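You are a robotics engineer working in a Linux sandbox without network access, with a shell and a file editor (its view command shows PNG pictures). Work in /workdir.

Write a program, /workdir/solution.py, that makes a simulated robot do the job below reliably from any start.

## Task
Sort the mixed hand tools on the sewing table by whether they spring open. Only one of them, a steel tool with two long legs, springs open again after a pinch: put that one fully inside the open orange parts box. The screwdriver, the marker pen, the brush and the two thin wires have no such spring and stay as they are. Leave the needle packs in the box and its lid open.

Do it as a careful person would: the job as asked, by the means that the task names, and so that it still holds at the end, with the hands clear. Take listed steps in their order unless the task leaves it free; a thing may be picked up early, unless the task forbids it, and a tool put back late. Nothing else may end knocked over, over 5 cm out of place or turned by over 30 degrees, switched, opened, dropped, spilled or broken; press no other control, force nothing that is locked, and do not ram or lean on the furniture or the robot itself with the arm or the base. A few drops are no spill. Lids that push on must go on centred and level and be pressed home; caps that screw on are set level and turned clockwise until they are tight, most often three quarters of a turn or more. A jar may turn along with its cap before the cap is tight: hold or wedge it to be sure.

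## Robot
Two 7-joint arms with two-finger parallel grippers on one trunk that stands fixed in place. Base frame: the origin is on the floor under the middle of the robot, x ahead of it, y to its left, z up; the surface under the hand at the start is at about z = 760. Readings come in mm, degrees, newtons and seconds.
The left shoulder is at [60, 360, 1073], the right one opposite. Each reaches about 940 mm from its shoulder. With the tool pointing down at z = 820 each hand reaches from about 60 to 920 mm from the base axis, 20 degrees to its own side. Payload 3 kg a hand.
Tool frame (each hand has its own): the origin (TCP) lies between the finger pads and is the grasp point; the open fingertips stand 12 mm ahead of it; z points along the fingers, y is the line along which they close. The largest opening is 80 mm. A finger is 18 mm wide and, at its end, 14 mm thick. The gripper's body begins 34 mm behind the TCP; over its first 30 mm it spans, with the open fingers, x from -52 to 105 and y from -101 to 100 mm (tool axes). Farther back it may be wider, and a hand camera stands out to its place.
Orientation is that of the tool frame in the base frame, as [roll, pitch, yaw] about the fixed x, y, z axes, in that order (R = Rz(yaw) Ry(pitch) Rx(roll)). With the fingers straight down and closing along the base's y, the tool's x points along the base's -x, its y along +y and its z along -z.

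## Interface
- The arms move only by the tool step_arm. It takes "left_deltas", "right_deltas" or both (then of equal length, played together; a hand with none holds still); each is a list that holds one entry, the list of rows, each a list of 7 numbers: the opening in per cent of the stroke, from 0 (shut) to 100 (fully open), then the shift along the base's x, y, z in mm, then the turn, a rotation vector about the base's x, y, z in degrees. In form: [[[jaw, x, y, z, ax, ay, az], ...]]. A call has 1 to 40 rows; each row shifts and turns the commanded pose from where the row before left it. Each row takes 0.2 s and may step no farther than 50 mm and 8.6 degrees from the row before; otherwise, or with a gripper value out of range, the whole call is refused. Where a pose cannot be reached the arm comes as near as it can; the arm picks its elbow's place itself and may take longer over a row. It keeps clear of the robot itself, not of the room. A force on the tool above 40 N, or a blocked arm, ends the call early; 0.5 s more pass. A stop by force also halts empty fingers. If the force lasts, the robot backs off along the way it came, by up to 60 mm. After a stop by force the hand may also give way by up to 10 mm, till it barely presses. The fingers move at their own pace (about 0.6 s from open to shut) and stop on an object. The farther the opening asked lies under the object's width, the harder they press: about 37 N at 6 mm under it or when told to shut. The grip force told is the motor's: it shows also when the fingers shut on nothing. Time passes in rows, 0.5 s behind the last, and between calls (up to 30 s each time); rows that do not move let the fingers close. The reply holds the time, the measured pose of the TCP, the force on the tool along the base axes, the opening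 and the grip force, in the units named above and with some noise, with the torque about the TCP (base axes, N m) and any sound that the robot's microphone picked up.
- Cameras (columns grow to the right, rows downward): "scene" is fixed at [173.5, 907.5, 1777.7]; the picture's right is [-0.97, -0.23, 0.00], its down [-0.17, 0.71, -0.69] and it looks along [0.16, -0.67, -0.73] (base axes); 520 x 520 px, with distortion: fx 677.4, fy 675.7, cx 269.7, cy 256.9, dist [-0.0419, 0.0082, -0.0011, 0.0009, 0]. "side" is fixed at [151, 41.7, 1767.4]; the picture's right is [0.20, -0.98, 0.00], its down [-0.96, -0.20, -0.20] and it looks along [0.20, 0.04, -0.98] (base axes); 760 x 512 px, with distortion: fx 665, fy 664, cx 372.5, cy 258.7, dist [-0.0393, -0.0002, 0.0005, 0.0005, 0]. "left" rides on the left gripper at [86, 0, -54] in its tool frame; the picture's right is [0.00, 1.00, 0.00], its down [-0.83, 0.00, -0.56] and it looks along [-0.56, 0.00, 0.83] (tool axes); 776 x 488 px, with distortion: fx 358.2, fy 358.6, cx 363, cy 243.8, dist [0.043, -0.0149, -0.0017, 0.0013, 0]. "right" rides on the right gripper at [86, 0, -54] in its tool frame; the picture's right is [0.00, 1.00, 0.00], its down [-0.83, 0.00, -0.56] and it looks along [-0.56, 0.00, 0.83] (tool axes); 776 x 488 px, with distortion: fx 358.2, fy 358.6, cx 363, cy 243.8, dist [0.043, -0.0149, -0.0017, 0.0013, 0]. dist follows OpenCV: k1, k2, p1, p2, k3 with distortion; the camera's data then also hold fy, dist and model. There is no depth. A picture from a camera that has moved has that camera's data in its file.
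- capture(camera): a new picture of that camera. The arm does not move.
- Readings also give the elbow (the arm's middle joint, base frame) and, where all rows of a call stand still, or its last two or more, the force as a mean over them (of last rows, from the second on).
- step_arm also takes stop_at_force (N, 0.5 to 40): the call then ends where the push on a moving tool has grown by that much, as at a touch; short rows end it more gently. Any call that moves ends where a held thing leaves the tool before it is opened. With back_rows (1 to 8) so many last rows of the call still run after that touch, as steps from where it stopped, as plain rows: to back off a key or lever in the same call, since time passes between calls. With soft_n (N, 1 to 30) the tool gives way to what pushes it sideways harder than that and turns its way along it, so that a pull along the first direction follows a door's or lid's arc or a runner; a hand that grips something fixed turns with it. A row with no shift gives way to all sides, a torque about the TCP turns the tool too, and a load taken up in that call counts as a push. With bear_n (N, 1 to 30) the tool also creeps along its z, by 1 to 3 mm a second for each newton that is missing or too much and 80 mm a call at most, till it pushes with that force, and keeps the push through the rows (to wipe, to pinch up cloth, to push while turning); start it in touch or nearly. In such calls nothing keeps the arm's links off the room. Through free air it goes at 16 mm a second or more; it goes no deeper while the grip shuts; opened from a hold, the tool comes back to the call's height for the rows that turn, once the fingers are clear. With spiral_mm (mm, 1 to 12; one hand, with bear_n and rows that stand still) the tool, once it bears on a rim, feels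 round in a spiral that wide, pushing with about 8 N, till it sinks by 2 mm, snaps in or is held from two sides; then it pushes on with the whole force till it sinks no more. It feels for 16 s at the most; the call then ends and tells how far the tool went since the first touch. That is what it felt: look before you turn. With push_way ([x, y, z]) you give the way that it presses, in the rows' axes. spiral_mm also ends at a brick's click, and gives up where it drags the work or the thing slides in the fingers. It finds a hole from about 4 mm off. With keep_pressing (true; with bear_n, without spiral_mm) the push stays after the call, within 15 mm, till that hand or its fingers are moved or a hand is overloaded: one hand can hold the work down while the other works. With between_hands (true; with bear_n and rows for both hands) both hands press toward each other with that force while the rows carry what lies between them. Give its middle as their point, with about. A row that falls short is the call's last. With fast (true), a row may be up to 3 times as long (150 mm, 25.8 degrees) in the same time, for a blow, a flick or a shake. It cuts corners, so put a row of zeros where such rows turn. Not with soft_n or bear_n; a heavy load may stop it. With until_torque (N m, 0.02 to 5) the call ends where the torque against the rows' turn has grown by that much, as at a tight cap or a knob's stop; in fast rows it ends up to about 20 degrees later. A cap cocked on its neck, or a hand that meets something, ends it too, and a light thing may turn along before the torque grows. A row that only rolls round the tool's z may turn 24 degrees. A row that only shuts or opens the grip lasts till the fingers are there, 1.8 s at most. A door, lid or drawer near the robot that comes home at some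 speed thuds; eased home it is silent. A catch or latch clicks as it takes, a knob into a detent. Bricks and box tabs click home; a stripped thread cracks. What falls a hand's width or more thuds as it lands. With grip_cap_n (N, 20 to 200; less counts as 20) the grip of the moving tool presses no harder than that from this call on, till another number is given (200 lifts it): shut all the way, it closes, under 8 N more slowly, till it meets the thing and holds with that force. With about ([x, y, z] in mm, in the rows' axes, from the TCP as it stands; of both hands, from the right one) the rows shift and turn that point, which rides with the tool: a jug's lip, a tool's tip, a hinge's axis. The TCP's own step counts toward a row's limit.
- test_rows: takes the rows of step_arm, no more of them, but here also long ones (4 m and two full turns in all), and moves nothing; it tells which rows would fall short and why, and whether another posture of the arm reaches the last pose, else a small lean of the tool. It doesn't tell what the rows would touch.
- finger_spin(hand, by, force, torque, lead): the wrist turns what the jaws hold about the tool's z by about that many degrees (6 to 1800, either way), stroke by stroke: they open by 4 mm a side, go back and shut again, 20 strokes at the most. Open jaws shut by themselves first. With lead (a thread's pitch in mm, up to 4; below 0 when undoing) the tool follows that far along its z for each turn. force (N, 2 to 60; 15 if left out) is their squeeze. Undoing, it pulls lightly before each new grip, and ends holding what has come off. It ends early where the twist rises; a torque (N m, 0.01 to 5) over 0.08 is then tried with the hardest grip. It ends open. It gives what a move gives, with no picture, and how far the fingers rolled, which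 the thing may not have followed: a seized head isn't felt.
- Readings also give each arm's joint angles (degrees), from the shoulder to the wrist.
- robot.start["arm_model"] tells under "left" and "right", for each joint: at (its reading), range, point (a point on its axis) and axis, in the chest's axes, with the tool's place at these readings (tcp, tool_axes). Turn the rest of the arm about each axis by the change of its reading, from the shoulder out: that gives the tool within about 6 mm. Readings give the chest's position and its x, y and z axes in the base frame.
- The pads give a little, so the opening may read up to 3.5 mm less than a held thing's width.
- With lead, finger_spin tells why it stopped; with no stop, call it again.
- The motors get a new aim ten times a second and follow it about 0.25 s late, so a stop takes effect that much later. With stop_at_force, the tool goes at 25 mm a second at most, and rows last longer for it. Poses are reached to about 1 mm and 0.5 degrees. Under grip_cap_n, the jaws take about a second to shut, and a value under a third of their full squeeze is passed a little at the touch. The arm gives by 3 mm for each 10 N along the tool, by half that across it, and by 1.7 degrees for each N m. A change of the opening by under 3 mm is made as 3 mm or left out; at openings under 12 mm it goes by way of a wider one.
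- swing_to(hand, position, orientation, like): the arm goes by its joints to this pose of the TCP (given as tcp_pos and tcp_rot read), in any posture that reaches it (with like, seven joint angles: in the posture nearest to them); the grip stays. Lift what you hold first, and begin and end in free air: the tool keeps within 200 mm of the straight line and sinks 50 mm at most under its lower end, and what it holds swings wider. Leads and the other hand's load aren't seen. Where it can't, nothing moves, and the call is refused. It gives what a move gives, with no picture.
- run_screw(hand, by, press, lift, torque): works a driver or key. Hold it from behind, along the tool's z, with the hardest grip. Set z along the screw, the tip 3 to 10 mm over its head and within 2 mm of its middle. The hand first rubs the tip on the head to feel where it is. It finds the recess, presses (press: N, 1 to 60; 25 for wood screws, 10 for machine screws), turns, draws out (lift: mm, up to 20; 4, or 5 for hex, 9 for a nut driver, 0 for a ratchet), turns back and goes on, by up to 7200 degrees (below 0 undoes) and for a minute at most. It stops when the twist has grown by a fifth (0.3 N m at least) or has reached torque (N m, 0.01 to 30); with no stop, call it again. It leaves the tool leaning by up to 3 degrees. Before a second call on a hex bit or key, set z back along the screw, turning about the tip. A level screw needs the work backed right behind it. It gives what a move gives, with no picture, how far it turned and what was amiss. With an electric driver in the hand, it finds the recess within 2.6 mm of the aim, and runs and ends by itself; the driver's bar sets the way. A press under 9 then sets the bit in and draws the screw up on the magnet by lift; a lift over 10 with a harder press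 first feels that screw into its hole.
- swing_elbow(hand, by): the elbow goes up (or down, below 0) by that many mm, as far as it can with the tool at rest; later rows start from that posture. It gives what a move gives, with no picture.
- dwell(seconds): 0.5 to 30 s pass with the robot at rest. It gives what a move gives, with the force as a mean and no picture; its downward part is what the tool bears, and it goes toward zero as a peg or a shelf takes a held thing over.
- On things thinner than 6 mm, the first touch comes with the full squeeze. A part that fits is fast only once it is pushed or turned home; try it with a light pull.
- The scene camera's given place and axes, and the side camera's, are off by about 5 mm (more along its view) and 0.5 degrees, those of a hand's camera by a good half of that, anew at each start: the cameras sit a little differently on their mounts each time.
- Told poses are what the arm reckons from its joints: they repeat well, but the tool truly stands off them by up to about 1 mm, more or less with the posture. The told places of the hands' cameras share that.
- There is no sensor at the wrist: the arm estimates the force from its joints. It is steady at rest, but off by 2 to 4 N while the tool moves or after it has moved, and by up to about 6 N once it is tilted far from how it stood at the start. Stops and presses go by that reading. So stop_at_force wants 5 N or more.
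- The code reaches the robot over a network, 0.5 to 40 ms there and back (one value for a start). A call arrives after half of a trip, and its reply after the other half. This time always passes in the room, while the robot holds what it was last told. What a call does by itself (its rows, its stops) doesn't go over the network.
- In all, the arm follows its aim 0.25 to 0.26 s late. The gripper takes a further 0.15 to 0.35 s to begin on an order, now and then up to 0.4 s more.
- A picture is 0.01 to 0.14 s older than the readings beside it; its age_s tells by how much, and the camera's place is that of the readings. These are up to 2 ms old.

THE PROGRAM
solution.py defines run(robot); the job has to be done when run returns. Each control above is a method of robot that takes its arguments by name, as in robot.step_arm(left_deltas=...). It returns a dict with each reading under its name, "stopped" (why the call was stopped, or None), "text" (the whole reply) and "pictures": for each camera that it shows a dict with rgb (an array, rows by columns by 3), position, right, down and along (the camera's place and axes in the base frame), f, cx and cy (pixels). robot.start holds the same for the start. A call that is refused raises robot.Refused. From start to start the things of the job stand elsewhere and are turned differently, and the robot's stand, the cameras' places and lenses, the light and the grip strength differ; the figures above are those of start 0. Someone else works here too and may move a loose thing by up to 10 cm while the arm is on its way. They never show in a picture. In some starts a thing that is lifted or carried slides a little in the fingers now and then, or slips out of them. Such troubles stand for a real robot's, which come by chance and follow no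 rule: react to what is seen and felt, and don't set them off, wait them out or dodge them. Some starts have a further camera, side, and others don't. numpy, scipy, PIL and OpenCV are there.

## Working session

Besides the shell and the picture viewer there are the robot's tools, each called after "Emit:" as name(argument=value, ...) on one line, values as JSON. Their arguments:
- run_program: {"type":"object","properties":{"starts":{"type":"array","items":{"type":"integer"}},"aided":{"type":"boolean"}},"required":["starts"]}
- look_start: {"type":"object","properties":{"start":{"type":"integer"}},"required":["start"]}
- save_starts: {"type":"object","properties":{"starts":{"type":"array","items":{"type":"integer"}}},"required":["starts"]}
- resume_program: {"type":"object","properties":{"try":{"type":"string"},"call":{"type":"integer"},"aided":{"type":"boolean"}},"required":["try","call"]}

Start 0 reads:
time: 0.0
left_tcp_pos: [528.0, 273.5, 1104.3]
left_tcp_rot: [-180.0, 0.0, 179.9]
left_ft_force: [0.0, 0.0, 0.0]
left_torque: [0.0, 0.0, 0.0]
left_grip_width: 79.9
left_grasp_force: 0.0
left_joint angles: [5.3, -13.8, 4.9, 128.8, 1.2, 64.9, 9.4]
left_elbow: [64.1, 353.1, 1399.0]
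right_tcp_pos: [620.8, -218.7, 1100.1]
right_tcp_rot: [-180.0, 0.0, -180.0]
right_ft_force: [0.0, 0.0, 0.0]
right_torque: [0.0, 0.0, 0.0]
right_grip_width: 79.9
right_grasp_force: 0.0
right_joint angles: [9.4, 4.1, 4.9, 109.1, -0.4, 66.8, 14.5]
right_elbow: [162.1, -335.9, 1382.0]
chest position: [-0.2, -0.1, 1073.1]
chest axes: [[1.0, -0.0002, 0.0], [0.0002, 1.0, 0.0], [0.0, 0.0, 1.0]]
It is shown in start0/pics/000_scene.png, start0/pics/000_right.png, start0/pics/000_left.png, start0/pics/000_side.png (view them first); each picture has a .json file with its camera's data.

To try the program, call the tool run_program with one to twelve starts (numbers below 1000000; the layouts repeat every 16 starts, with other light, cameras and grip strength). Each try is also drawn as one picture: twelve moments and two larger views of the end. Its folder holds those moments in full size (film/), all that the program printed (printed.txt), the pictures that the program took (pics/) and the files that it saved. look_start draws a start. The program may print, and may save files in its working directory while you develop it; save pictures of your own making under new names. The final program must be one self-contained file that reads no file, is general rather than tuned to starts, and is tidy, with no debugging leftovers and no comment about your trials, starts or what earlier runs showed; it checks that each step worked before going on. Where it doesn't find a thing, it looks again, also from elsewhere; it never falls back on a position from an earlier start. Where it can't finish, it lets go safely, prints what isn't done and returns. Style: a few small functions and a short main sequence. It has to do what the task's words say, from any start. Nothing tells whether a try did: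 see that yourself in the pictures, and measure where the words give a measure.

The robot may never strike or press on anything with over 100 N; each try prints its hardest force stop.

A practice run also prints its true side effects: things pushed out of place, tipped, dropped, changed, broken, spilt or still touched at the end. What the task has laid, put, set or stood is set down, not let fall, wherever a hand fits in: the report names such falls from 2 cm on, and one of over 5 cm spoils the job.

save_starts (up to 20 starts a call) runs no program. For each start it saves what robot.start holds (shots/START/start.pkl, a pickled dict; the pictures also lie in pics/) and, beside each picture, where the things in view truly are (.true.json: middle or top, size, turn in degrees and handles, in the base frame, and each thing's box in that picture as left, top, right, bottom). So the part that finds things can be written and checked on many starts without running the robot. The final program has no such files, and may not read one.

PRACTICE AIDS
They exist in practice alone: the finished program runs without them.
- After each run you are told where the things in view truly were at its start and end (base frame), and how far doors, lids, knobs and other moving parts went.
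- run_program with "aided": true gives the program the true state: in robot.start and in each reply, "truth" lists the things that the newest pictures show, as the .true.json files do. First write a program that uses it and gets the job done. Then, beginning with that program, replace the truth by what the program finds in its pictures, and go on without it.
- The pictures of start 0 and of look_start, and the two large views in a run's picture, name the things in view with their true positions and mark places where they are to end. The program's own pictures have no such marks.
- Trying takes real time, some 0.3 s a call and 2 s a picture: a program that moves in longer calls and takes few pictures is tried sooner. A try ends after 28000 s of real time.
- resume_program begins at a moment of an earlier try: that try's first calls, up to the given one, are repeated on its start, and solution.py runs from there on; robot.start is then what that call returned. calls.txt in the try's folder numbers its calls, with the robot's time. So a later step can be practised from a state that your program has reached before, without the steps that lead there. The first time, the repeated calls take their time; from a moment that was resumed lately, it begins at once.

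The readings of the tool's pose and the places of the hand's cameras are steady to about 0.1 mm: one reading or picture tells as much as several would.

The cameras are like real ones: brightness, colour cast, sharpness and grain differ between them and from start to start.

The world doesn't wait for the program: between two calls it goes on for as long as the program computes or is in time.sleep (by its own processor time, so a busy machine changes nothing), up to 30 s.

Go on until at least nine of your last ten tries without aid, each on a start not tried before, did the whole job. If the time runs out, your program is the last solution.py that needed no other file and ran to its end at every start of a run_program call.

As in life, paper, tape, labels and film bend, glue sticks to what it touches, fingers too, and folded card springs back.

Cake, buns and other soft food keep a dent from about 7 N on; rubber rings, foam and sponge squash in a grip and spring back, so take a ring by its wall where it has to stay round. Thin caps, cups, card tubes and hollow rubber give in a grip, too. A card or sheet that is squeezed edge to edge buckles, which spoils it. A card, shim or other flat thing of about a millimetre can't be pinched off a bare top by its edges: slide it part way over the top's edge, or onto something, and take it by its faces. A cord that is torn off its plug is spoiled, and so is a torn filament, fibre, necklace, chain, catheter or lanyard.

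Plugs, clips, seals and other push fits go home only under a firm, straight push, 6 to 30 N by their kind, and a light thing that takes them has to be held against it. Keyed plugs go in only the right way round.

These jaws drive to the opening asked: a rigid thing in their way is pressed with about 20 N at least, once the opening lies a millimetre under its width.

```bash
cd /workdir; ls -laR . | head -50; for f in start0/pics/*.json; do echo $f; cat $f; echo; done; nproc; free -g; python3 -c "import cv2, scipy, numpy; print(cv2.__version__, scipy.__version__, numpy.__version__)"; pip list 2>/dev/null
```

```text
.:
total 16
drwxr-xr-x  4 agent agent 4096 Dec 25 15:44 .
drwxr-xr-x 22 root  root  4096 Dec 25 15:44 ..
drwxr-xr-x  2 agent agent 4096 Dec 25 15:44 pics
drwxr-xr-x  3 agent agent 4096 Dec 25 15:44 start0

./pics:
total 8
drwxr-xr-x 2 agent agent 4096 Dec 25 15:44 .
drwxr-xr-x 4 agent agent 4096 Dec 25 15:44 ..

./start0:
total 12
drwxr-xr-x 3 agent agent 4096 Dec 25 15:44 .
drwxr-xr-x 4 agent agent 4096 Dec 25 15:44 ..
drwxr-xr-x 2 agent agent 4096 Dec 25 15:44 pics

./start0/pics:
total 1836
drwxr-xr-x 2 agent agent   4096 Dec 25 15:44 .
drwxr-xr-x 3 agent agent   4096 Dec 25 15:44 ..
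-rw-r--r-- 1 agent agent    271 Jan  1  1970 000_left.json
-rw-r--r-- 1 agent agent 517676 Jan  1  1970 000_left.png
-rw-r--r-- 1 agent agent    272 Jan  1  1970 000_right.json
-rw-r--r-- 1 agent agent 468566 Jan  1  1970 000_right.png
-rw-r--r-- 1 agent agent    274 Jan  1  1970 000_scene.json
-rw-r--r-- 1 agent agent 349992 Jan  1  1970 000_scene.png
-rw-r--r-- 1 agent agent    274 Jan  1  1970 000_side.json
-rw-r--r-- 1 agent agent 511774 Jan  1  1970 000_side.png
start0/pics/000_left.json
{"position": [441.0, 273.6, 1158.1], "right": [0.0002, 1.0, 0.0012], "down": [0.8267, -0.0009, 0.5627], "along": [0.5627, 0.0009, -0.8267], "f": 358.2, "cx": 363.0, "cy": 243.8, "fy": 358.6, "dist": [0.043, -0.0149, -0.0017, 0.0013, 0], "model": "radial", "age_s": 0.042}
start0/pics/000_right.json
{"position": [535.1, -218.7, 1154.0], "right": [0.0003, 1.0, 0.0006], "down": [0.8271, -0.0005, 0.5621], "along": [0.5621, 0.0004, -0.8271], "f": 358.2, "cx": 363.0, "cy": 243.8, "fy": 358.6, "dist": [0.043, -0.0149, -0.0017, 0.0013, 0], "model": "radial", "age_s": 0.038}
start0/pics/000_scene.json
{"position": [173.5, 907.5, 1777.7], "right": [-0.9729, -0.2313, 0.0], "down": [-0.1679, 0.706, -0.688], "along": [0.1592, -0.6694, -0.7257], "f": 677.4, "cx": 269.7, "cy": 256.9, "fy": 675.7, "dist": [-0.0419, 0.0082, -0.0011, 0.0009, 0], "model": "radial", "age_s": 0.038}
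start0/pics/000_side.json
{"position": [151.0, 41.7, 1767.4], "right": [0.2006, -0.9797, 0.0], "down": [-0.9599, -0.1965, -0.1998], "along": [0.1958, 0.0401, -0.9798], "f": 665.0, "cx": 372.5, "cy": 258.7, "fy": 664.0, "dist": [-0.0393, -0.0002, 0.0005, 0.0005, 0], "model": "radial", "age_s": 0.032}
2
               total        used        free      shared  buff/cache   available
Mem:               3           0           3           0           0           3
Swap:              0           0           0
4.12.0 1.16.1 2.3.5
```

View /workdir/start0/pics/000_scene.png

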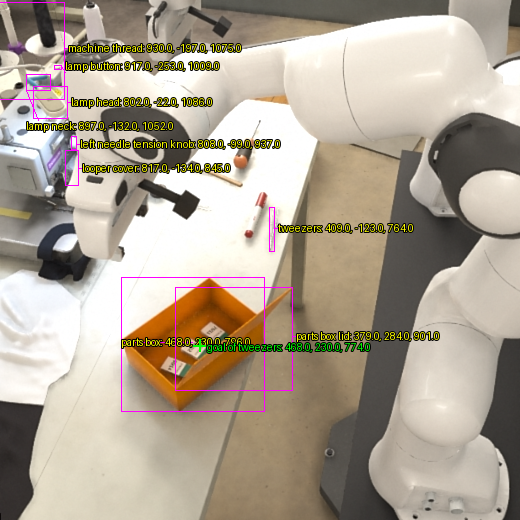

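View /workdir/start0/pics/000_right.png

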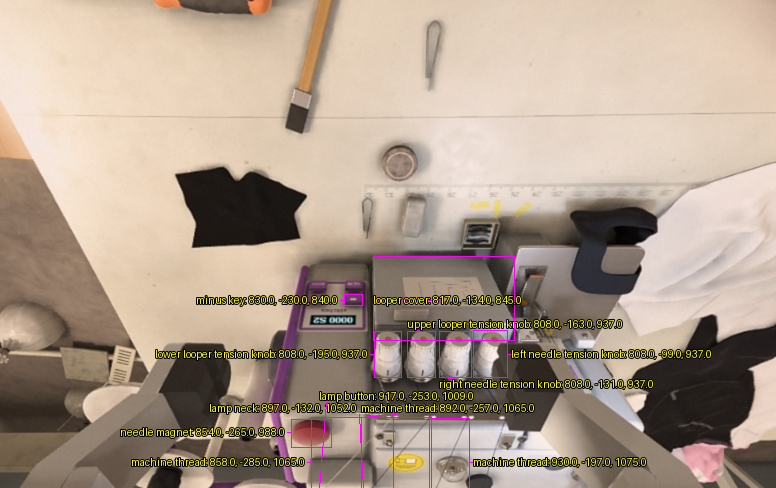

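View /workdir/start0/pics/000_left.png

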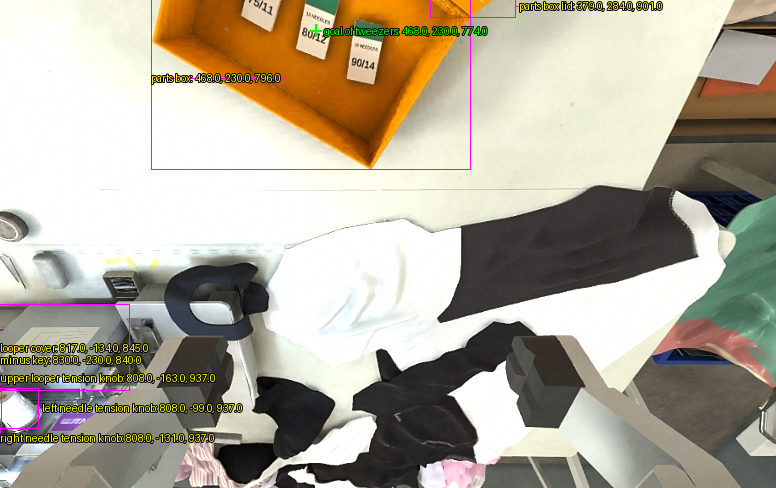

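View /workdir/start0/pics/000_side.png

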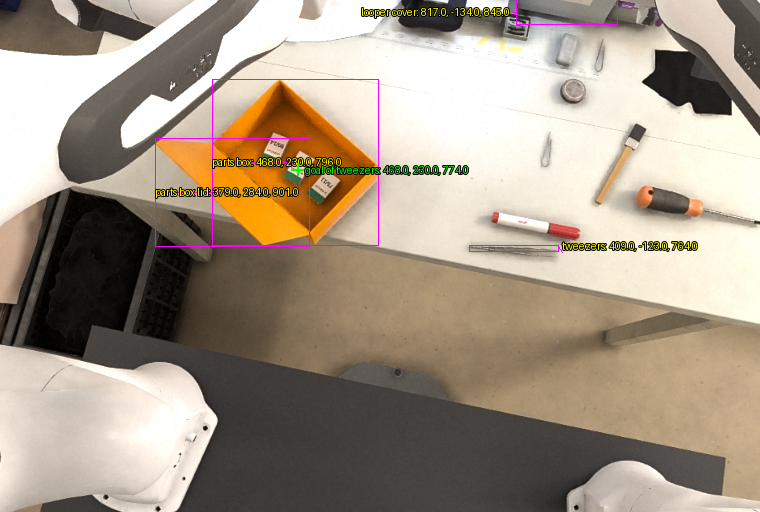

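Emit:
save_starts(starts=[0,1,2,3,4,5,6,7,8,9,10,11,12,13,14,15,16,17,18,19])

```text
shots/0: start.pkl, pics/000_scene.true.json, pics/000_right.true.json, pics/000_left.true.json, pics/000_side.true.json
shots/1: start.pkl, pics/000_scene.true.json, pics/000_right.true.json, pics/000_left.true.json, pics/000_side.true.json
shots/2: start.pkl, pics/000_scene.true.json, pics/000_right.true.json, pics/000_left.true.json, pics/000_side.true.json
shots/3: start.pkl, pics/000_scene.true.json, pics/000_right.true.json, pics/000_left.true.json, pics/000_side.true.json
shots/4: start.pkl, pics/000_scene.true.json, pics/000_right.true.json, pics/000_left.true.json, pics/000_side.true.json
shots/5: start.pkl, pics/000_scene.true.json, pics/000_right.true.json, pics/000_left.true.json, pics/000_side.true.json
shots/6: start.pkl, pics/000_scene.true.json, pics/000_right.true.json, pics/000_left.true.json, pics/000_side.true.json
shots/7: start.pkl, pics/000_scene.true.json, pics/000_right.true.json, pics/000_left.true.json, pics/000_side.true.json
shots/8: start.pkl, pics/000_scene.true.json, pics/000_right.true.json, pics/000_left.true.json, pics/000_side.true.json
shots/9: start.pkl, pics/000_scene.true.json, pics/000_right.true.json, pics/000_left.true.json, pics/000_side.true.json
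shots/10: start.pkl, pics/000_scene.true.json, pics/000_right.true.json, pics/000_left.true.json, pics/000_side.true.json
shots/11: start.pkl, pics/000_scene.true.json, pics/000_right.true.json, pics/000_left.true.json, pics/000_side.true.json
shots/12: start.pkl, pics/000_scene.true.json, pics/000_right.true.json, pics/000_left.true.json, pics/000_side.true.json
shots/13: start.pkl, pics/000_scene.true.json, pics/000_right.true.json, pics/000_left.true.json, pics/000_side.true.json
shots/14: start.pkl, pics/000_scene.true.json, pics/000_right.true.json, pics/000_left.true.json, pics/000_side.true.json
shots/15: start.pkl, pics/000_scene.true.json, pics/000_right.true.json, pics/000_left.true.json, pics/000_side.true.json
shots/16: start.pkl, pics/000_scene.true.json, pics/000_right.true.json, pics/000_left.true.json, pics/000_side.true.json
shots/17: start.pkl, pics/000_scene.true.json, pics/000_right.true.json, pics/000_left.true.json, pics/000_side.true.json
shots/18: start.pkl, pics/000_scene.true.json, pics/000_right.true.json, pics/000_left.true.json, pics/000_side.true.json
shots/19: start.pkl, pics/000_scene.true.json, pics/000_right.true.json, pics/000_left.true.json, pics/000_side.true.json
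```

```bash
cd /workdir; ls shots/0 shots/0/pics shots/1/pics; cat shots/0/pics/000_side.true.json; echo; cat shots/0/pics/000_scene.true.json; python3 -c "
import pickle
s=pickle.load(open('shots/0/start.pkl','rb'))
for k,v in s.items():
    if k=='pictures':
        for c,p in v.items(): print(c,{a:(b.shape if a=='rgb' else b) for a,b in p.items()})
    else: print(k,v)
"
```

```text
shots/0:
pics
start.pkl

shots/0/pics:
000_left.json
000_left.png
000_left.true.json
000_right.json
000_right.png
000_right.true.json
000_scene.json
000_scene.png
000_scene.true.json
000_side.json
000_side.png
000_side.true.json

shots/1/pics:
000_left.json
000_left.png
000_left.true.json
000_right.json
000_right.png
000_right.true.json
000_scene.json
000_scene.png
000_scene.true.json
000_side.json
000_side.png
000_side.true.json
{"time_s": 0.0, "things": [{"name": "tweezers", "centre": [409.0, -123.0, 764.0], "size": [137.0, 7.0, 8.0], "yaw": -83.0, "tilt": 0, "foot_top_z": [760.0, 768.0], "box": [469, 245, 558, 251]}, {"name": "parts box", "centre": [468.0, 230.0, 796.0], "size": [205.0, 145.0, 72.0], "yaw": 59.0, "tilt": 0, "foot_top_z": [760.0, 832.0], "box": [212, 79, 378, 245]}, {"name": "machine thread", "centre": [858.0, -285.0, 1065.0], "corners": [[887.0, -376.0, 1145.0], [828.0, -193.0, 987.0], [828.0, -193.0, 987.0], [887.0, -376.0, 1145.0]], "top_z": 1145.0}, {"name": "lower looper tension knob", "centre": [808.0, -195.0, 937.0], "handles": [[799.0, -195.0, 937.0]], "moves": "turns", "axis": [1.0, 0.0, 0.0], "pivot": [810.0, -195.0, 937.0], "now": 0.0, "shut_open": [-120.0, 120.0]}, {"name": "parts box lid", "centre": [379.0, 284.0, 901.0], "handles": [[379.0, 342.0, 967.0]], "moves": "turns", "axis": [-0.52, -0.86, 0.0], "pivot": [406.0, 267.0, 833.0], "now": 115.0, "shut_open":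 [0.0, 115.0], "box": [155, 138, 309, 246]}, {"name": "upper looper tension knob", "centre": [808.0, -163.0, 937.0], "handles": [[799.0, -163.0, 937.0]], "moves": "turns", "axis": [1.0, 0.0, 0.0], "pivot": [810.0, -163.0, 937.0], "now": 0.0, "shut_open": [-120.0, 120.0]}, {"name": "right needle tension knob", "centre": [808.0, -131.0, 937.0], "handles": [[799.0, -131.0, 937.0]], "moves": "turns", "axis": [1.0, 0.0, 0.0], "pivot": [810.0, -131.0, 937.0], "now": 0.0, "shut_open": [-120.0, 120.0]}, {"name": "needle magnet", "centre": [854.0, -265.0, 988.0], "size": [37.0, 32.0, 12.0], "yaw": -70.0, "tilt": 0, "foot_top_z": [982.0, 994.0]}, {"name": "lamp head", "centre": [802.0, -22.0, 1086.0], "moves": "turns", "axis": [-0.75, 0.66, 0.0], "pivot": [842.0, -59.0, 1085.0], "now": 0.0, "shut_open": [-50.0, 50.0]}, {"name": "left needle tension knob", "centre": [808.0, -99.0, 937.0], "handles": [[799.0, -99.0, 937.0]], "moves": "turns", "axis": [1.0, 0.0, 0.0], "pivot": [810.0, -99.0, 937.0], "now": 0.0, "shut_open": [-120.0, 120.0]}, {"name": "machine thread", "centre": [892.0, -257.0, 1065.0], "corners": [[955.0, -352.0, 1146.0], [828.0, -161.0, 987.0], [828.0, -161.0, 987.0], [955.0, -352.0, 1146.0]], "top_z": 1146.0}, {"name": "lamp neck", "centre": [897.0, -132.0, 1052.0], "handles": [[871.0, -84.0, 1078.0]], "moves": "turns", "axis": [0.0, 0.0, 1.0], "pivot": [922.0, -207.0, 1012.0], "now": 0.0, "shut_open": [-25.0, 70.0]}, {"name": "machine thread", "centre": [930.0, -197.0, 1075.0], "corners": [[1030.0, -264.0, 1165.0], [828.0, -129.0, 987.0], [828.0, -129.0, 987.0], [1030.0, -264.0, 1165.0]], "top_z": 1165.0}, {"name": "lamp button", "centre": [917.0, -253.0, 1009.0], "moves": "slides", "axis": [0.0, 0.0, -1.0], "now": -0.0, "shut_open": [0.0, 2.0]}, {"name": "looper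 cover", "centre": [817.0, -134.0, 845.0], "handles": [[804.0, -168.0, 889.0]], "moves": "turns", "axis": [0.0, -1.0, 0.0], "pivot": [814.0, -130.0, 777.0], "now": -0.0, "shut_open": [0.0, 80.0], "box": [516, -5, 617, 24]}, {"name": "minus key", "centre": [830.0, -230.0, 840.0], "moves": "slides", "axis": [1.0, 0.0, 0.0], "now": -0.0, "shut_open": [0.0, 2.0]}]}
{"time_s": 0.0, "things": [{"name": "tweezers", "centre": [409.0, -123.0, 764.0], "size": [137.0, 7.0, 8.0], "yaw": -83.0, "tilt": 0, "foot_top_z": [760.0, 768.0], "box": [269, 207, 274, 251]}, {"name": "parts box", "centre": [468.0, 230.0, 796.0], "size": [205.0, 145.0, 72.0], "yaw": 59.0, "tilt": 0, "foot_top_z": [760.0, 832.0], "box": [121, 277, 264, 411]}, {"name": "machine thread", "centre": [858.0, -285.0, 1065.0], "corners": [[887.0, -376.0, 1145.0], [828.0, -193.0, 987.0], [828.0, -193.0, 987.0], [887.0, -376.0, 1145.0]], "top_z": 1145.0}, {"name": "lower looper tension knob", "centre": [808.0, -195.0, 937.0], "handles": [[799.0, -195.0, 937.0]], "moves": "turns", "axis": [1.0, 0.0, 0.0], "pivot": [810.0, -195.0, 937.0], "now": 0.0, "shut_open": [-120.0, 120.0]}, {"name": "parts box lid", "centre": [379.0, 284.0, 901.0], "handles": [[379.0, 342.0, 967.0]], "moves": "turns", "axis": [-0.52, -0.86, 0.0], "pivot": [406.0, 267.0, 833.0], "now": 115.0, "shut_open": [0.0, 115.0], "box": [175, 287, 292, 390]}, {"name": "upper looper tension knob", "centre": [808.0, -163.0, 937.0], "handles": [[799.0, -163.0, 937.0]], "moves": "turns", "axis": [1.0, 0.0, 0.0], "pivot": [810.0, -163.0, 937.0], "now": 0.0, "shut_open": [-120.0, 120.0]}, {"name": "right needle tension knob", "centre": [808.0, -131.0, 937.0], "handles": [[799.0, -131.0, 937.0]], "moves": "turns", "axis": [1.0, 0.0, 0.0], "pivot": [810.0, -131.0, 937.0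], "now": 0.0, "shut_open": [-120.0, 120.0]}, {"name": "needle magnet", "centre": [854.0, -265.0, 988.0], "size": [37.0, 32.0, 12.0], "yaw": -70.0, "tilt": 0, "foot_top_z": [982.0, 994.0]}, {"name": "lamp head", "centre": [802.0, -22.0, 1086.0], "moves": "turns", "axis": [-0.75, 0.66, 0.0], "pivot": [842.0, -59.0, 1085.0], "now": 0.0, "shut_open": [-50.0, 50.0], "box": [33, 86, 67, 118]}, {"name": "left needle tension knob", "centre": [808.0, -99.0, 937.0], "handles": [[799.0, -99.0, 937.0]], "moves": "turns", "axis": [1.0, 0.0, 0.0], "pivot": [810.0, -99.0, 937.0], "now": 0.0, "shut_open": [-120.0, 120.0], "box": [71, 136, 76, 149]}, {"name": "machine thread", "centre": [892.0, -257.0, 1065.0], "corners": [[955.0, -352.0, 1146.0], [828.0, -161.0, 987.0], [828.0, -161.0, 987.0], [955.0, -352.0, 1146.0]], "top_z": 1146.0}, {"name": "lamp neck", "centre": [897.0, -132.0, 1052.0], "handles": [[871.0, -84.0, 1078.0]], "moves": "turns", "axis": [0.0, 0.0, 1.0], "pivot": [922.0, -207.0, 1012.0], "now": 0.0, "shut_open": [-25.0, 70.0], "box": [26, 74, 50, 90]}, {"name": "machine thread", "centre": [930.0, -197.0, 1075.0], "corners": [[1030.0, -264.0, 1165.0], [828.0, -129.0, 987.0], [828.0, -129.0, 987.0], [1030.0, -264.0, 1165.0]], "top_z": 1165.0, "box": [-1, 2, 64, 99]}, {"name": "lamp button", "centre": [917.0, -253.0, 1009.0], "moves": "slides", "axis": [0.0, 0.0, -1.0], "now": -0.0, "shut_open": [0.0, 2.0], "box": [54, 65, 61, 69]}, {"name": "looper cover", "centre": [817.0, -134.0, 845.0], "handles": [[804.0, -168.0, 889.0]], "moves": "turns", "axis": [0.0, -1.0, 0.0], "pivot": [814.0, -130.0, 777.0], "now": -0.0, "shut_open": [0.0, 80.0], "box": [65, 150, 78, 185]}, {"name": "minus key", "centre": [830.0, -230.0, 840.0], "moves": "slides", "axis": [1.0, 0.0, 0.0], "now":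 -0.0, "shut_open": [0.0, 2.0]}]}stopped None
text time: 0.0
left_tcp_pos: [528.0, 273.5, 1104.3]
left_tcp_rot: [-180.0, 0.0, 179.9]
left_ft_force: [0.0, 0.0, 0.0]
left_torque: [0.0, 0.0, 0.0]
left_grip_width: 79.9
left_grasp_force: 0.0
left_joint angles: [5.3, -13.8, 4.9, 128.8, 1.2, 64.9, 9.4]
left_elbow: [64.1, 353.1, 1399.0]
right_tcp_pos: [620.8, -218.7, 1100.1]
right_tcp_rot: [-180.0, 0.0, -180.0]
right_ft_force: [0.0, 0.0, 0.0]
right_torque: [0.0, 0.0, 0.0]
right_grip_width: 79.9
right_grasp_force: 0.0
right_joint angles: [9.4, 4.1, 4.9, 109.1, -0.4, 66.8, 14.5]
right_elbow: [162.1, -335.9, 1382.0]
chest position: [-0.2, -0.1, 1073.1]
chest axes: [[1.0, -0.0002, 0.0], [0.0002, 1.0, 0.0], [0.0, 0.0, 1.0]]
time 0.0
left_tcp_pos [528.0, 273.5, 1104.3]
left_tcp_rot [-180.0, 0.0, 179.9]
left_ft_force [0.0, 0.0, 0.0]
left_torque [0.0, 0.0, 0.0]
left_grip_width 79.9
left_grasp_force 0.0
left_joint angles [5.3, -13.8, 4.9, 128.8, 1.2, 64.9, 9.4]
left_elbow [64.1, 353.1, 1399.0]
right_tcp_pos [620.8, -218.7, 1100.1]
right_tcp_rot [-180.0, 0.0, -180.0]
right_ft_force [0.0, 0.0, 0.0]
right_torque [0.0, 0.0, 0.0]
right_grip_width 79.9
right_grasp_force 0.0
right_joint angles [9.4, 4.1, 4.9, 109.1, -0.4, 66.8, 14.5]
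right_elbow [162.1, -335.9, 1382.0]
chest position [-0.2, -0.1, 1073.1]
chest axes [[1.0, -0.0002, 0.0], [0.0002, 1.0, 0.0], [0.0, 0.0, 1.0]]
scene {'position': array([ 173.5,  907.5, 1777.7]), 'right': array([-0.9729, -0.2313,  0.    ]), 'down': array([-0.1679,  0.706 , -0.688 ]), 'along': array([ 0.1592, -0.6694, -0.7257]), 'f': 677.4, 'cx': 269.7, 'cy': 256.9, 'fy': 675.7, 'dist': array([-0.0419,  0.0082, -0.0011,  0.0009,  0.    ]), 'model': 'radial', 'age_s': 0.038, 'rgb': (520, 520, 3)}
right {'position': array([ 535.1, -218.7, 1154. ]), 'right': array([3.e-04, 1.e+00, 6.e-04]), 'down': array([ 8.271e-01, -5.000e-04,  5.621e-01]), 'along': array([ 5.621e-01,  4.000e-04, -8.271e-01]), 'f': 358.2, 'cx': 363.0, 'cy': 243.8, 'fy': 358.6, 'dist': array([ 0.043 , -0.0149, -0.0017,  0.0013,  0.    ]), 'model': 'radial', 'age_s': 0.038, 'rgb': (488, 776, 3)}
left {'position': array([ 441. ,  273.6, 1158.1]), 'right': array([2.0e-04, 1.0e+00, 1.2e-03]), 'down': array([ 0.8267, -0.0009,  0.5627]), 'along': array([ 0.5627,  0.0009, -0.8267]), 'f': 358.2, 'cx': 363.0, 'cy': 243.8, 'fy': 358.6, 'dist': array([ 0.043 , -0.0149, -0.0017,  0.0013,  0.    ]), 'model': 'radial', 'age_s': 0.042, 'rgb': (488, 776, 3)}
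side {'position': array([ 151. ,   41.7, 1767.4]), 'right': array([ 0.2006, -0.9797,  0.    ]), 'down': array([-0.9599, -0.1965, -0.1998]), 'along': array([ 0.1958,  0.0401, -0.9798]), 'f': 665.0, 'cx': 372.5, 'cy': 258.7, 'fy': 664.0, 'dist': array([-0.0393, -0.0002,  0.0005,  0.0005,  0.    ]), 'model': 'radial', 'age_s': 0.032, 'rgb': (512, 760, 3)}
arm_model {'left': {'at': [5.28, -13.77, 4.86, 128.83, 1.25, 64.88, 9.43], 'range': [[-164.0, 164.0], [-99.0, 99.0], [-164.0, 164.0], [6.0, 174.0], [-164.0, 164.0], [-33.0, 179.0], [-209.0, 119.0]], 'point': [[60.0, 360.0, 0.0], [60.0, 360.0, 0.0], [-14.9, 366.9, 306.9], [63.9, 352.6, 326.5], [441.2, 287.9, 238.3], [441.2, 287.9, 238.3], [528.0, 273.4, 131.3]], 'axis': [[0.0, 0.0, -1.0], [0.092, 0.9958, 0.0], [0.2371, -0.0219, -0.9712], [0.1737, 0.9846, 0.0202], [-0.8933, 0.1489, 0.4241], [0.1646, 0.9864, 0.0005], [-0.0004, -0.0004, 1.0]], 'slides': [False, False, False, False, False, False, False], 'tcp': [528.1, 273.5, 31.3], 'tool_axes': [[-1.0, 0.0007, -0.0004], [0.0007, 1.0, 0.0004], [0.0004, 0.0004, -1.0]]}, 'right': {'at': [9.4, 4.11, 4.9, 109.06, -0.4, 66.84, 14.46], 'range': [[-164.0, 164.0], [-99.0, 99.0], [-164.0, 164.0], [6.0, 174.0], [-164.0, 164.0], [-33.0, 179.0], [-209.0, 119.0]], 'point': [[60.0, -360.0, 0.0], [60.0, -360.0, 0.0], [82.3, -356.3, 315.2], [162.1, -336.0, 309.3], [535.5, -240.4, 234.2], [535.5, -240.4, 234.2], [620.8, -218.5, 127.2]], 'axis': [[0.0, 0.0, 1.0], [-0.1632, 0.9866, 0.0], [0.0706, 0.0117, 0.9974], [-0.2467, 0.9691, 0.0061], [0.8904, 0.2292, -0.3932], [-0.2493, 0.9684, -0.0003], [0.0001, -0.0002, -1.0]], 'slides': [False, False, False, False, False, False, False], 'tcp': [620.8, -218.5, 27.2], 'tool_axes': [[-1.0, 0.0004, -0.0001], [0.0004, 1.0, -0.0002], [0.0001, -0.0002, -1.0]]}}
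```

```bash
cd /workdir; cat > tab.py <<'E'
import pickle, json, glob, os, sys
import numpy as np
for i in sorted(int(x) for x in os.listdir('shots')):
    s=pickle.load(open(f'shots/{i}/start.pkl','rb'))
    th={}
    for f in glob.glob(f'shots/{i}/pics/*.true.json'):
        for t in json.load(open(f))['things']:
            th[t['name']]=t
    t=th.get('tweezers',{});b=th.get('parts box',{});l=th.get('parts box lid',{});k=th.get('looper cover',{})
    print(i,list(s['pictures']),'TW',t.get('centre'),t.get('size'),t.get('yaw'),t.get('foot_top_z'),'BOX',b.get('centre'),b.get('size'),b.get('yaw'),'LID',l.get('centre'),l.get('now'),l.get('axis'),'cov',k.get('pivot'),k.get('axis'))
    print('    ',s['left_tcp_pos'],s['left_tcp_rot'],s['right_tcp_pos'],s['right_tcp_rot'],s['pictures']['scene']['position'],s['pictures'].get('side',{}).get('position'), s['pictures']['left']['rgb'].shape, s['pictures']['left']['f'], s['pictures']['scene']['rgb'].shape)
E
python3 tab.py
python3 - <<'E'
import cv2, numpy as np, os
os.makedirs('/workdir/v',exist_ok=True)
for cam in ['scene','side']:
    ims=[]
    for i in range(16):
        im=cv2.imread(f'/workdir/shots/{i}/pics/000_{cam}.png')
        if im is None: im=np.zeros((400,500,3),np.uint8)
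        s=min(500/im.shape[1],450/im.shape[0])
        im=cv2.resize(im,None,fx=s,fy=s,interpolation=cv2.INTER_AREA)
        c=np.zeros((450 if cam=='scene' else 350,500,3),np.uint8); c[:im.shape[0],:im.shape[1]]=im[:c.shape[0]]
        cv2.putText(c,str(i),(5,25),0,1,(0,255,0),2)
        ims.append(c)
    cv2.imwrite(f'/workdir/v/all_{cam}.jpg',np.vstack([np.hstack(ims[r*4:r*4+4]) for r in range(4)]))
E
```

```text
0 ['scene', 'right', 'left', 'side'] TW [409.0, -123.0, 764.0] [137.0, 7.0, 8.0] -83.0 [760.0, 768.0] BOX [468.0, 230.0, 796.0] [205.0, 145.0, 72.0] 59.0 LID [379.0, 284.0, 901.0] 115.0 [-0.52, -0.86, 0.0] cov [814.0, -130.0, 777.0] [0.0, -1.0, 0.0]
     [528.0, 273.5, 1104.3] [-180.0, 0.0, 179.9] [620.8, -218.7, 1100.1] [-180.0, 0.0, -180.0] [ 173.5  907.5 1777.7] [ 151.    41.7 1767.4] (488, 776, 3) 358.2 (520, 520, 3)
1 ['scene', 'right', 'left', 'side'] TW [672.0, -110.0, 764.0] [137.0, 7.0, 8.0] -4.0 [760.0, 768.0] BOX [523.0, 73.0, 796.0] [205.0, 145.0, 72.0] -85.0 LID [627.0, 82.0, 901.0] 115.0 [-0.09, 1.0, 0.0] cov None None
     [624.9, 277.8, 1043.8] [180.0, 0.0, 180.0] [571.2, -267.6, 1057.3] [180.0, 0.0, 180.0] [1122.3   54.7 1431.5] [ 576.6  112.6 1727.7] (488, 776, 3) 358.2 (520, 520, 3)
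2 ['scene', 'right', 'left', 'side'] TW [601.0, 103.0, 764.0] [137.0, 7.0, 8.0] -169.0 [760.0, 768.0] BOX [507.0, 287.0, 796.0] [205.0, 145.0, 72.0] 170.0 LID [489.0, 184.0, 901.0] 115.0 [0.99, -0.17, 0.0] cov [814.0, -180.0, 777.0] [0.0, -1.0, 0.0]
     [447.8, 474.0, 1140.3] [-180.0, 0.0, -180.0] [622.3, 2.5, 1088.3] [180.0, 0.0, 180.0] [1069.4  429.2 1396.8] [ 336.2  231.3 1715.5] (488, 776, 3) 358.2 (520, 520, 3)
3 ['scene', 'right', 'left', 'side'] TW [425.0, -23.0, 764.0] [137.0, 7.0, 8.0] -171.0 [760.0, 768.0] BOX [483.0, 203.0, 796.0] [205.0, 145.0, 72.0] -104.0 LID [584.0, 178.0, 901.0] 115.0 [0.24, 0.97, 0.0] cov None None
     [439.7, 300.9, 1138.1] [-179.9, 0.1, -179.9] [408.0, -46.9, 1048.2] [-180.0, 0.0, -180.0] [ 857.5   70.3 1510.6] [ 140.5   93.2 1641.6] (488, 776, 3) 358.2 (520, 520, 3)
4 ['scene', 'right', 'left', 'side'] TW [535.0, -83.0, 764.0] [137.0, 7.0, 8.0] 4.0 [760.0, 768.0] BOX [561.0, 78.0, 796.0] [205.0, 145.0, 72.0] -123.0 LID [649.0, 22.0, 901.0] 115.0 [0.54, 0.84, 0.0] cov None None
     [507.5, 210.3, 1092.2] [-180.0, 0.0, 180.0] [645.6, -256.7, 1129.6] [180.0, 0.0, -180.0] [ 330.6 -665.3 1386.1] [ 551.    29.  1739.2] (488, 776, 3) 358.2 (520, 520, 3)
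5 ['scene', 'right', 'left', 'side'] TW [660.0, -88.0, 764.0] [137.0, 7.0, 8.0] 170.0 [760.0, 768.0] BOX [554.0, 210.0, 796.0] [205.0, 145.0, 72.0] 68.0 LID [457.0, 248.0, 901.0] 115.0 [-0.37, -0.93, 0.0] cov None None
     [460.3, 254.6, 1077.9] [180.0, 0.0, 179.9] [553.9, -142.7, 1053.9] [-180.0, 0.0, 180.0] [1101.8  651.2 1775.6] [ 831.2   95.5 1694.5] (488, 776, 3) 358.2 (520, 520, 3)
6 ['scene', 'right', 'left', 'side'] TW [572.0, 17.0, 764.0] [137.0, 7.0, 8.0] -28.0 [760.0, 768.0] BOX [498.0, 198.0, 796.0] [205.0, 145.0, 72.0] -2.0 LID [502.0, 302.0, 901.0] 115.0 [-1.0, 0.04, 0.0] cov None None
     [478.0, 305.6, 1061.5] [-180.0, 0.0, -180.0] [635.2, -84.7, 1115.5] [180.0, 0.0, 179.9] [1258.5  248.  1703.5] [ 614.5  221.4 1694.8] (488, 776, 3) 358.2 (520, 520, 3)
7 ['scene', 'right', 'left', 'side'] TW [587.0, -101.0, 764.0] [137.0, 7.0, 8.0] 175.0 [760.0, 768.0] BOX [533.0, 58.0, 796.0] [205.0, 145.0, 72.0] -114.0 LID [628.0, 15.0, 901.0] 115.0 [0.41, 0.91, 0.0] cov None None
     [618.2, 238.8, 1152.3] [-180.0, 0.1, -180.0] [472.7, -207.4, 1116.9] [180.0, 0.0, 180.0] [1026.1  -55.6 1483.3] [ 294.6  -32.8 1716. ] (488, 776, 3) 358.2 (520, 520, 3)
8 ['scene', 'right', 'left', 'side'] TW [465.0, -199.0, 764.0] [137.0, 7.0, 8.0] -82.0 [760.0, 768.0] BOX [548.0, 50.0, 796.0] [205.0, 145.0, 72.0] -102.0 LID [650.0, 28.0, 901.0] 115.0 [0.21, 0.98, 0.0] cov None None
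     [509.6, 98.3, 1076.8] [-180.0, 0.0, 180.0] [605.1, -331.0, 1094.9] [180.0, -0.1, 180.0] [1038.  -219.1 1428.3] [ 475.8 -123.8 1740.2] (488, 776, 3) 358.2 (520, 520, 3)
9 ['scene', 'right', 'left', 'side'] TW [589.0, -157.0, 764.0] [137.0, 7.0, 8.0] 176.0 [760.0, 768.0] BOX [438.0, 96.0, 796.0] [205.0, 145.0, 72.0] 92.0 LID None None None cov None None
     [644.7, 249.0, 1045.0] [-180.0, 0.0, 180.0] [511.5, -250.6, 1074.8] [-179.9, 0.0, -180.0] [ 908.9   34.2 1589.8] [ 196.6  139.9 1710.5] (488, 776, 3) 358.2 (520, 520, 3)
10 ['scene', 'right', 'left', 'side'] TW [409.0, -80.0, 764.0] [137.0, 7.0, 8.0] -86.0 [760.0, 768.0] BOX [446.0, 153.0, 796.0] [205.0, 145.0, 72.0] -111.0 LID None None None cov [814.0, -180.0, 777.0] [0.0, -1.0, 0.0]
     [531.9, 319.3, 1127.3] [-180.0, 0.0, 180.0] [656.6, -175.9, 1055.5] [-180.0, 0.0, -180.0] [1292.1  230.3 1696.5] [ 505.2  -98.  2106.3] (488, 776, 3) 358.2 (520, 520, 3)
11 ['scene', 'right', 'left', 'side'] TW [416.0, -7.0, 764.0] [137.0, 7.0, 8.0] 139.0 [760.0, 768.0] BOX [460.0, 277.0, 796.0] [205.0, 145.0, 72.0] -159.0 LID [497.0, 179.0, 901.0] 115.0 [0.94, 0.35, 0.0] cov None None
     [471.2, 436.2, 1128.2] [-179.9, 0.0, -180.0] [406.0, -59.8, 1058.9] [179.9, 0.0, -180.0] [ 996.2  123.2 1444.4] [ 401.4  283.1 1733.9] (488, 776, 3) 358.2 (520, 520, 3)
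12 ['scene', 'right', 'left', 'side'] TW [628.0, -51.0, 764.0] [137.0, 7.0, 8.0] -93.0 [760.0, 768.0] BOX [550.0, 174.0, 796.0] [205.0, 145.0, 72.0] 3.0 LID [545.0, 278.0, 901.0] 115.0 [-1.0, -0.05, 0.0] cov None None
     [593.1, 269.3, 1102.2] [-180.0, 0.0, -179.9] [558.8, -214.4, 1058.7] [-180.0, 0.0, 180.0] [ 877.8 -446.2 1382.1] [ 439.8  -52.  1705.7] (488, 776, 3) 358.2 (520, 520, 3)
13 ['scene', 'right', 'left', 'side'] TW [574.0, -117.0, 764.0] [137.0, 7.0, 8.0] -176.0 [760.0, 768.0] BOX [507.0, 139.0, 796.0] [205.0, 145.0, 72.0] 118.0 LID [415.0, 90.0, 901.0] 115.0 [0.47, -0.88, 0.0] cov None None
     [612.1, 286.9, 1071.3] [-180.0, 0.0, -180.0] [536.3, -247.5, 1079.6] [-180.0, 0.0, -180.0] [ 901.6 -273.5 1523.4] [ 153.7  101.7 1677.2] (488, 776, 3) 358.2 (520, 520, 3)
14 ['scene', 'right', 'left', 'side'] TW [622.0, -101.0, 764.0] [137.0, 7.0, 8.0] -23.0 [760.0, 768.0] BOX [507.0, 191.0, 796.0] [205.0, 145.0, 72.0] -168.0 LID [528.0, 89.0, 901.0] 115.0 [0.98, 0.2, 0.0] cov None None
     [477.4, 225.7, 1140.3] [180.0, 0.0, 180.0] [551.6, -134.3, 1147.5] [-180.0, -0.1, 179.9] [1309.3  260.9 1732.2] [ 717.5  125.4 1725.1] (488, 776, 3) 358.2 (520, 520, 3)
15 ['scene', 'right', 'left', 'side'] TW [627.0, -137.0, 764.0] [137.0, 7.0, 8.0] -159.0 [760.0, 768.0] BOX [543.0, 116.0, 796.0] [205.0, 145.0, 72.0] 80.0 LID [440.0, 134.0, 901.0] 115.0 [-0.17, -0.99, 0.0] cov None None
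     [592.9, 274.8, 1071.9] [-180.0, 0.0, -180.0] [584.7, -288.5, 1153.2] [-180.0, 0.0, -180.0] [ 947.4  434.6 1448.6] [ 301.   151.6 1721.8] (488, 776, 3) 358.2 (520, 520, 3)
16 ['scene', 'right', 'left', 'side'] TW [409.0, -123.0, 764.0] [137.0, 7.0, 8.0] -83.0 [760.0, 768.0] BOX [468.0, 230.0, 796.0] [205.0, 145.0, 72.0] 59.0 LID [379.0, 284.0, 901.0] 115.0 [-0.52, -0.86, 0.0] cov [814.0, -130.0, 777.0] [0.0, -1.0, 0.0]
     [549.4, 364.1, 1048.4] [-180.0, -0.1, 179.9] [650.0, -196.1, 1083.5] [180.0, 0.0, 179.9] [  63.4  681.  1442.3] [ 103.2  111.7 1744.6] (488, 776, 3) 358.2 (520, 520, 3)
17 ['scene', 'right', 'left', 'side'] TW [672.0, -110.0, 764.0] [137.0, 7.0, 8.0] -4.0 [760.0, 768.0] BOX [523.0, 73.0, 796.0] [205.0, 145.0, 72.0] -85.0 LID [627.0, 82.0, 901.0] 115.0 [-0.09, 1.0, 0.0] cov None None
     [486.8, 203.6, 1072.8] [180.0, 0.0, -180.0] [565.4, -213.2, 1134.4] [-180.0, 0.0, 179.9] [1119.8   38.8 1429.6] [ 471.2   78.6 1729.5] (488, 776, 3) 358.2 (520, 520, 3)
18 ['scene', 'right', 'left', 'side'] TW [601.0, 103.0, 764.0] [137.0, 7.0, 8.0] -169.0 [760.0, 768.0] BOX [507.0, 287.0, 796.0] [205.0, 145.0, 72.0] 170.0 LID [489.0, 184.0, 901.0] 115.0 [0.99, -0.17, 0.0] cov None None
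     [471.4, 374.7, 1060.2] [-180.0, 0.0, 180.0] [628.3, -75.9, 1138.1] [180.0, 0.0, 180.0] [ 999.7  209.6 1523.8] [ 376.9  216.3 1728.3] (488, 776, 3) 358.2 (520, 520, 3)
19 ['scene', 'right', 'left', 'side'] TW [425.0, -23.0, 764.0] [137.0, 7.0, 8.0] -171.0 [760.0, 768.0] BOX [483.0, 203.0, 796.0] [205.0, 145.0, 72.0] -104.0 LID [584.0, 178.0, 901.0] 115.0 [0.24, 0.97, 0.0] cov [814.0, -180.0, 777.0] [0.0, -1.0, 0.0]
     [519.2, 374.0, 1057.1] [180.0, 0.0, -180.0] [646.1, -106.7, 1061.9] [-180.0, 0.0, 180.0] [   8.8  611.8 1435.8] [ 444.   -53.2 1730. ] (488, 776, 3) 358.2 (520, 520, 3)
```

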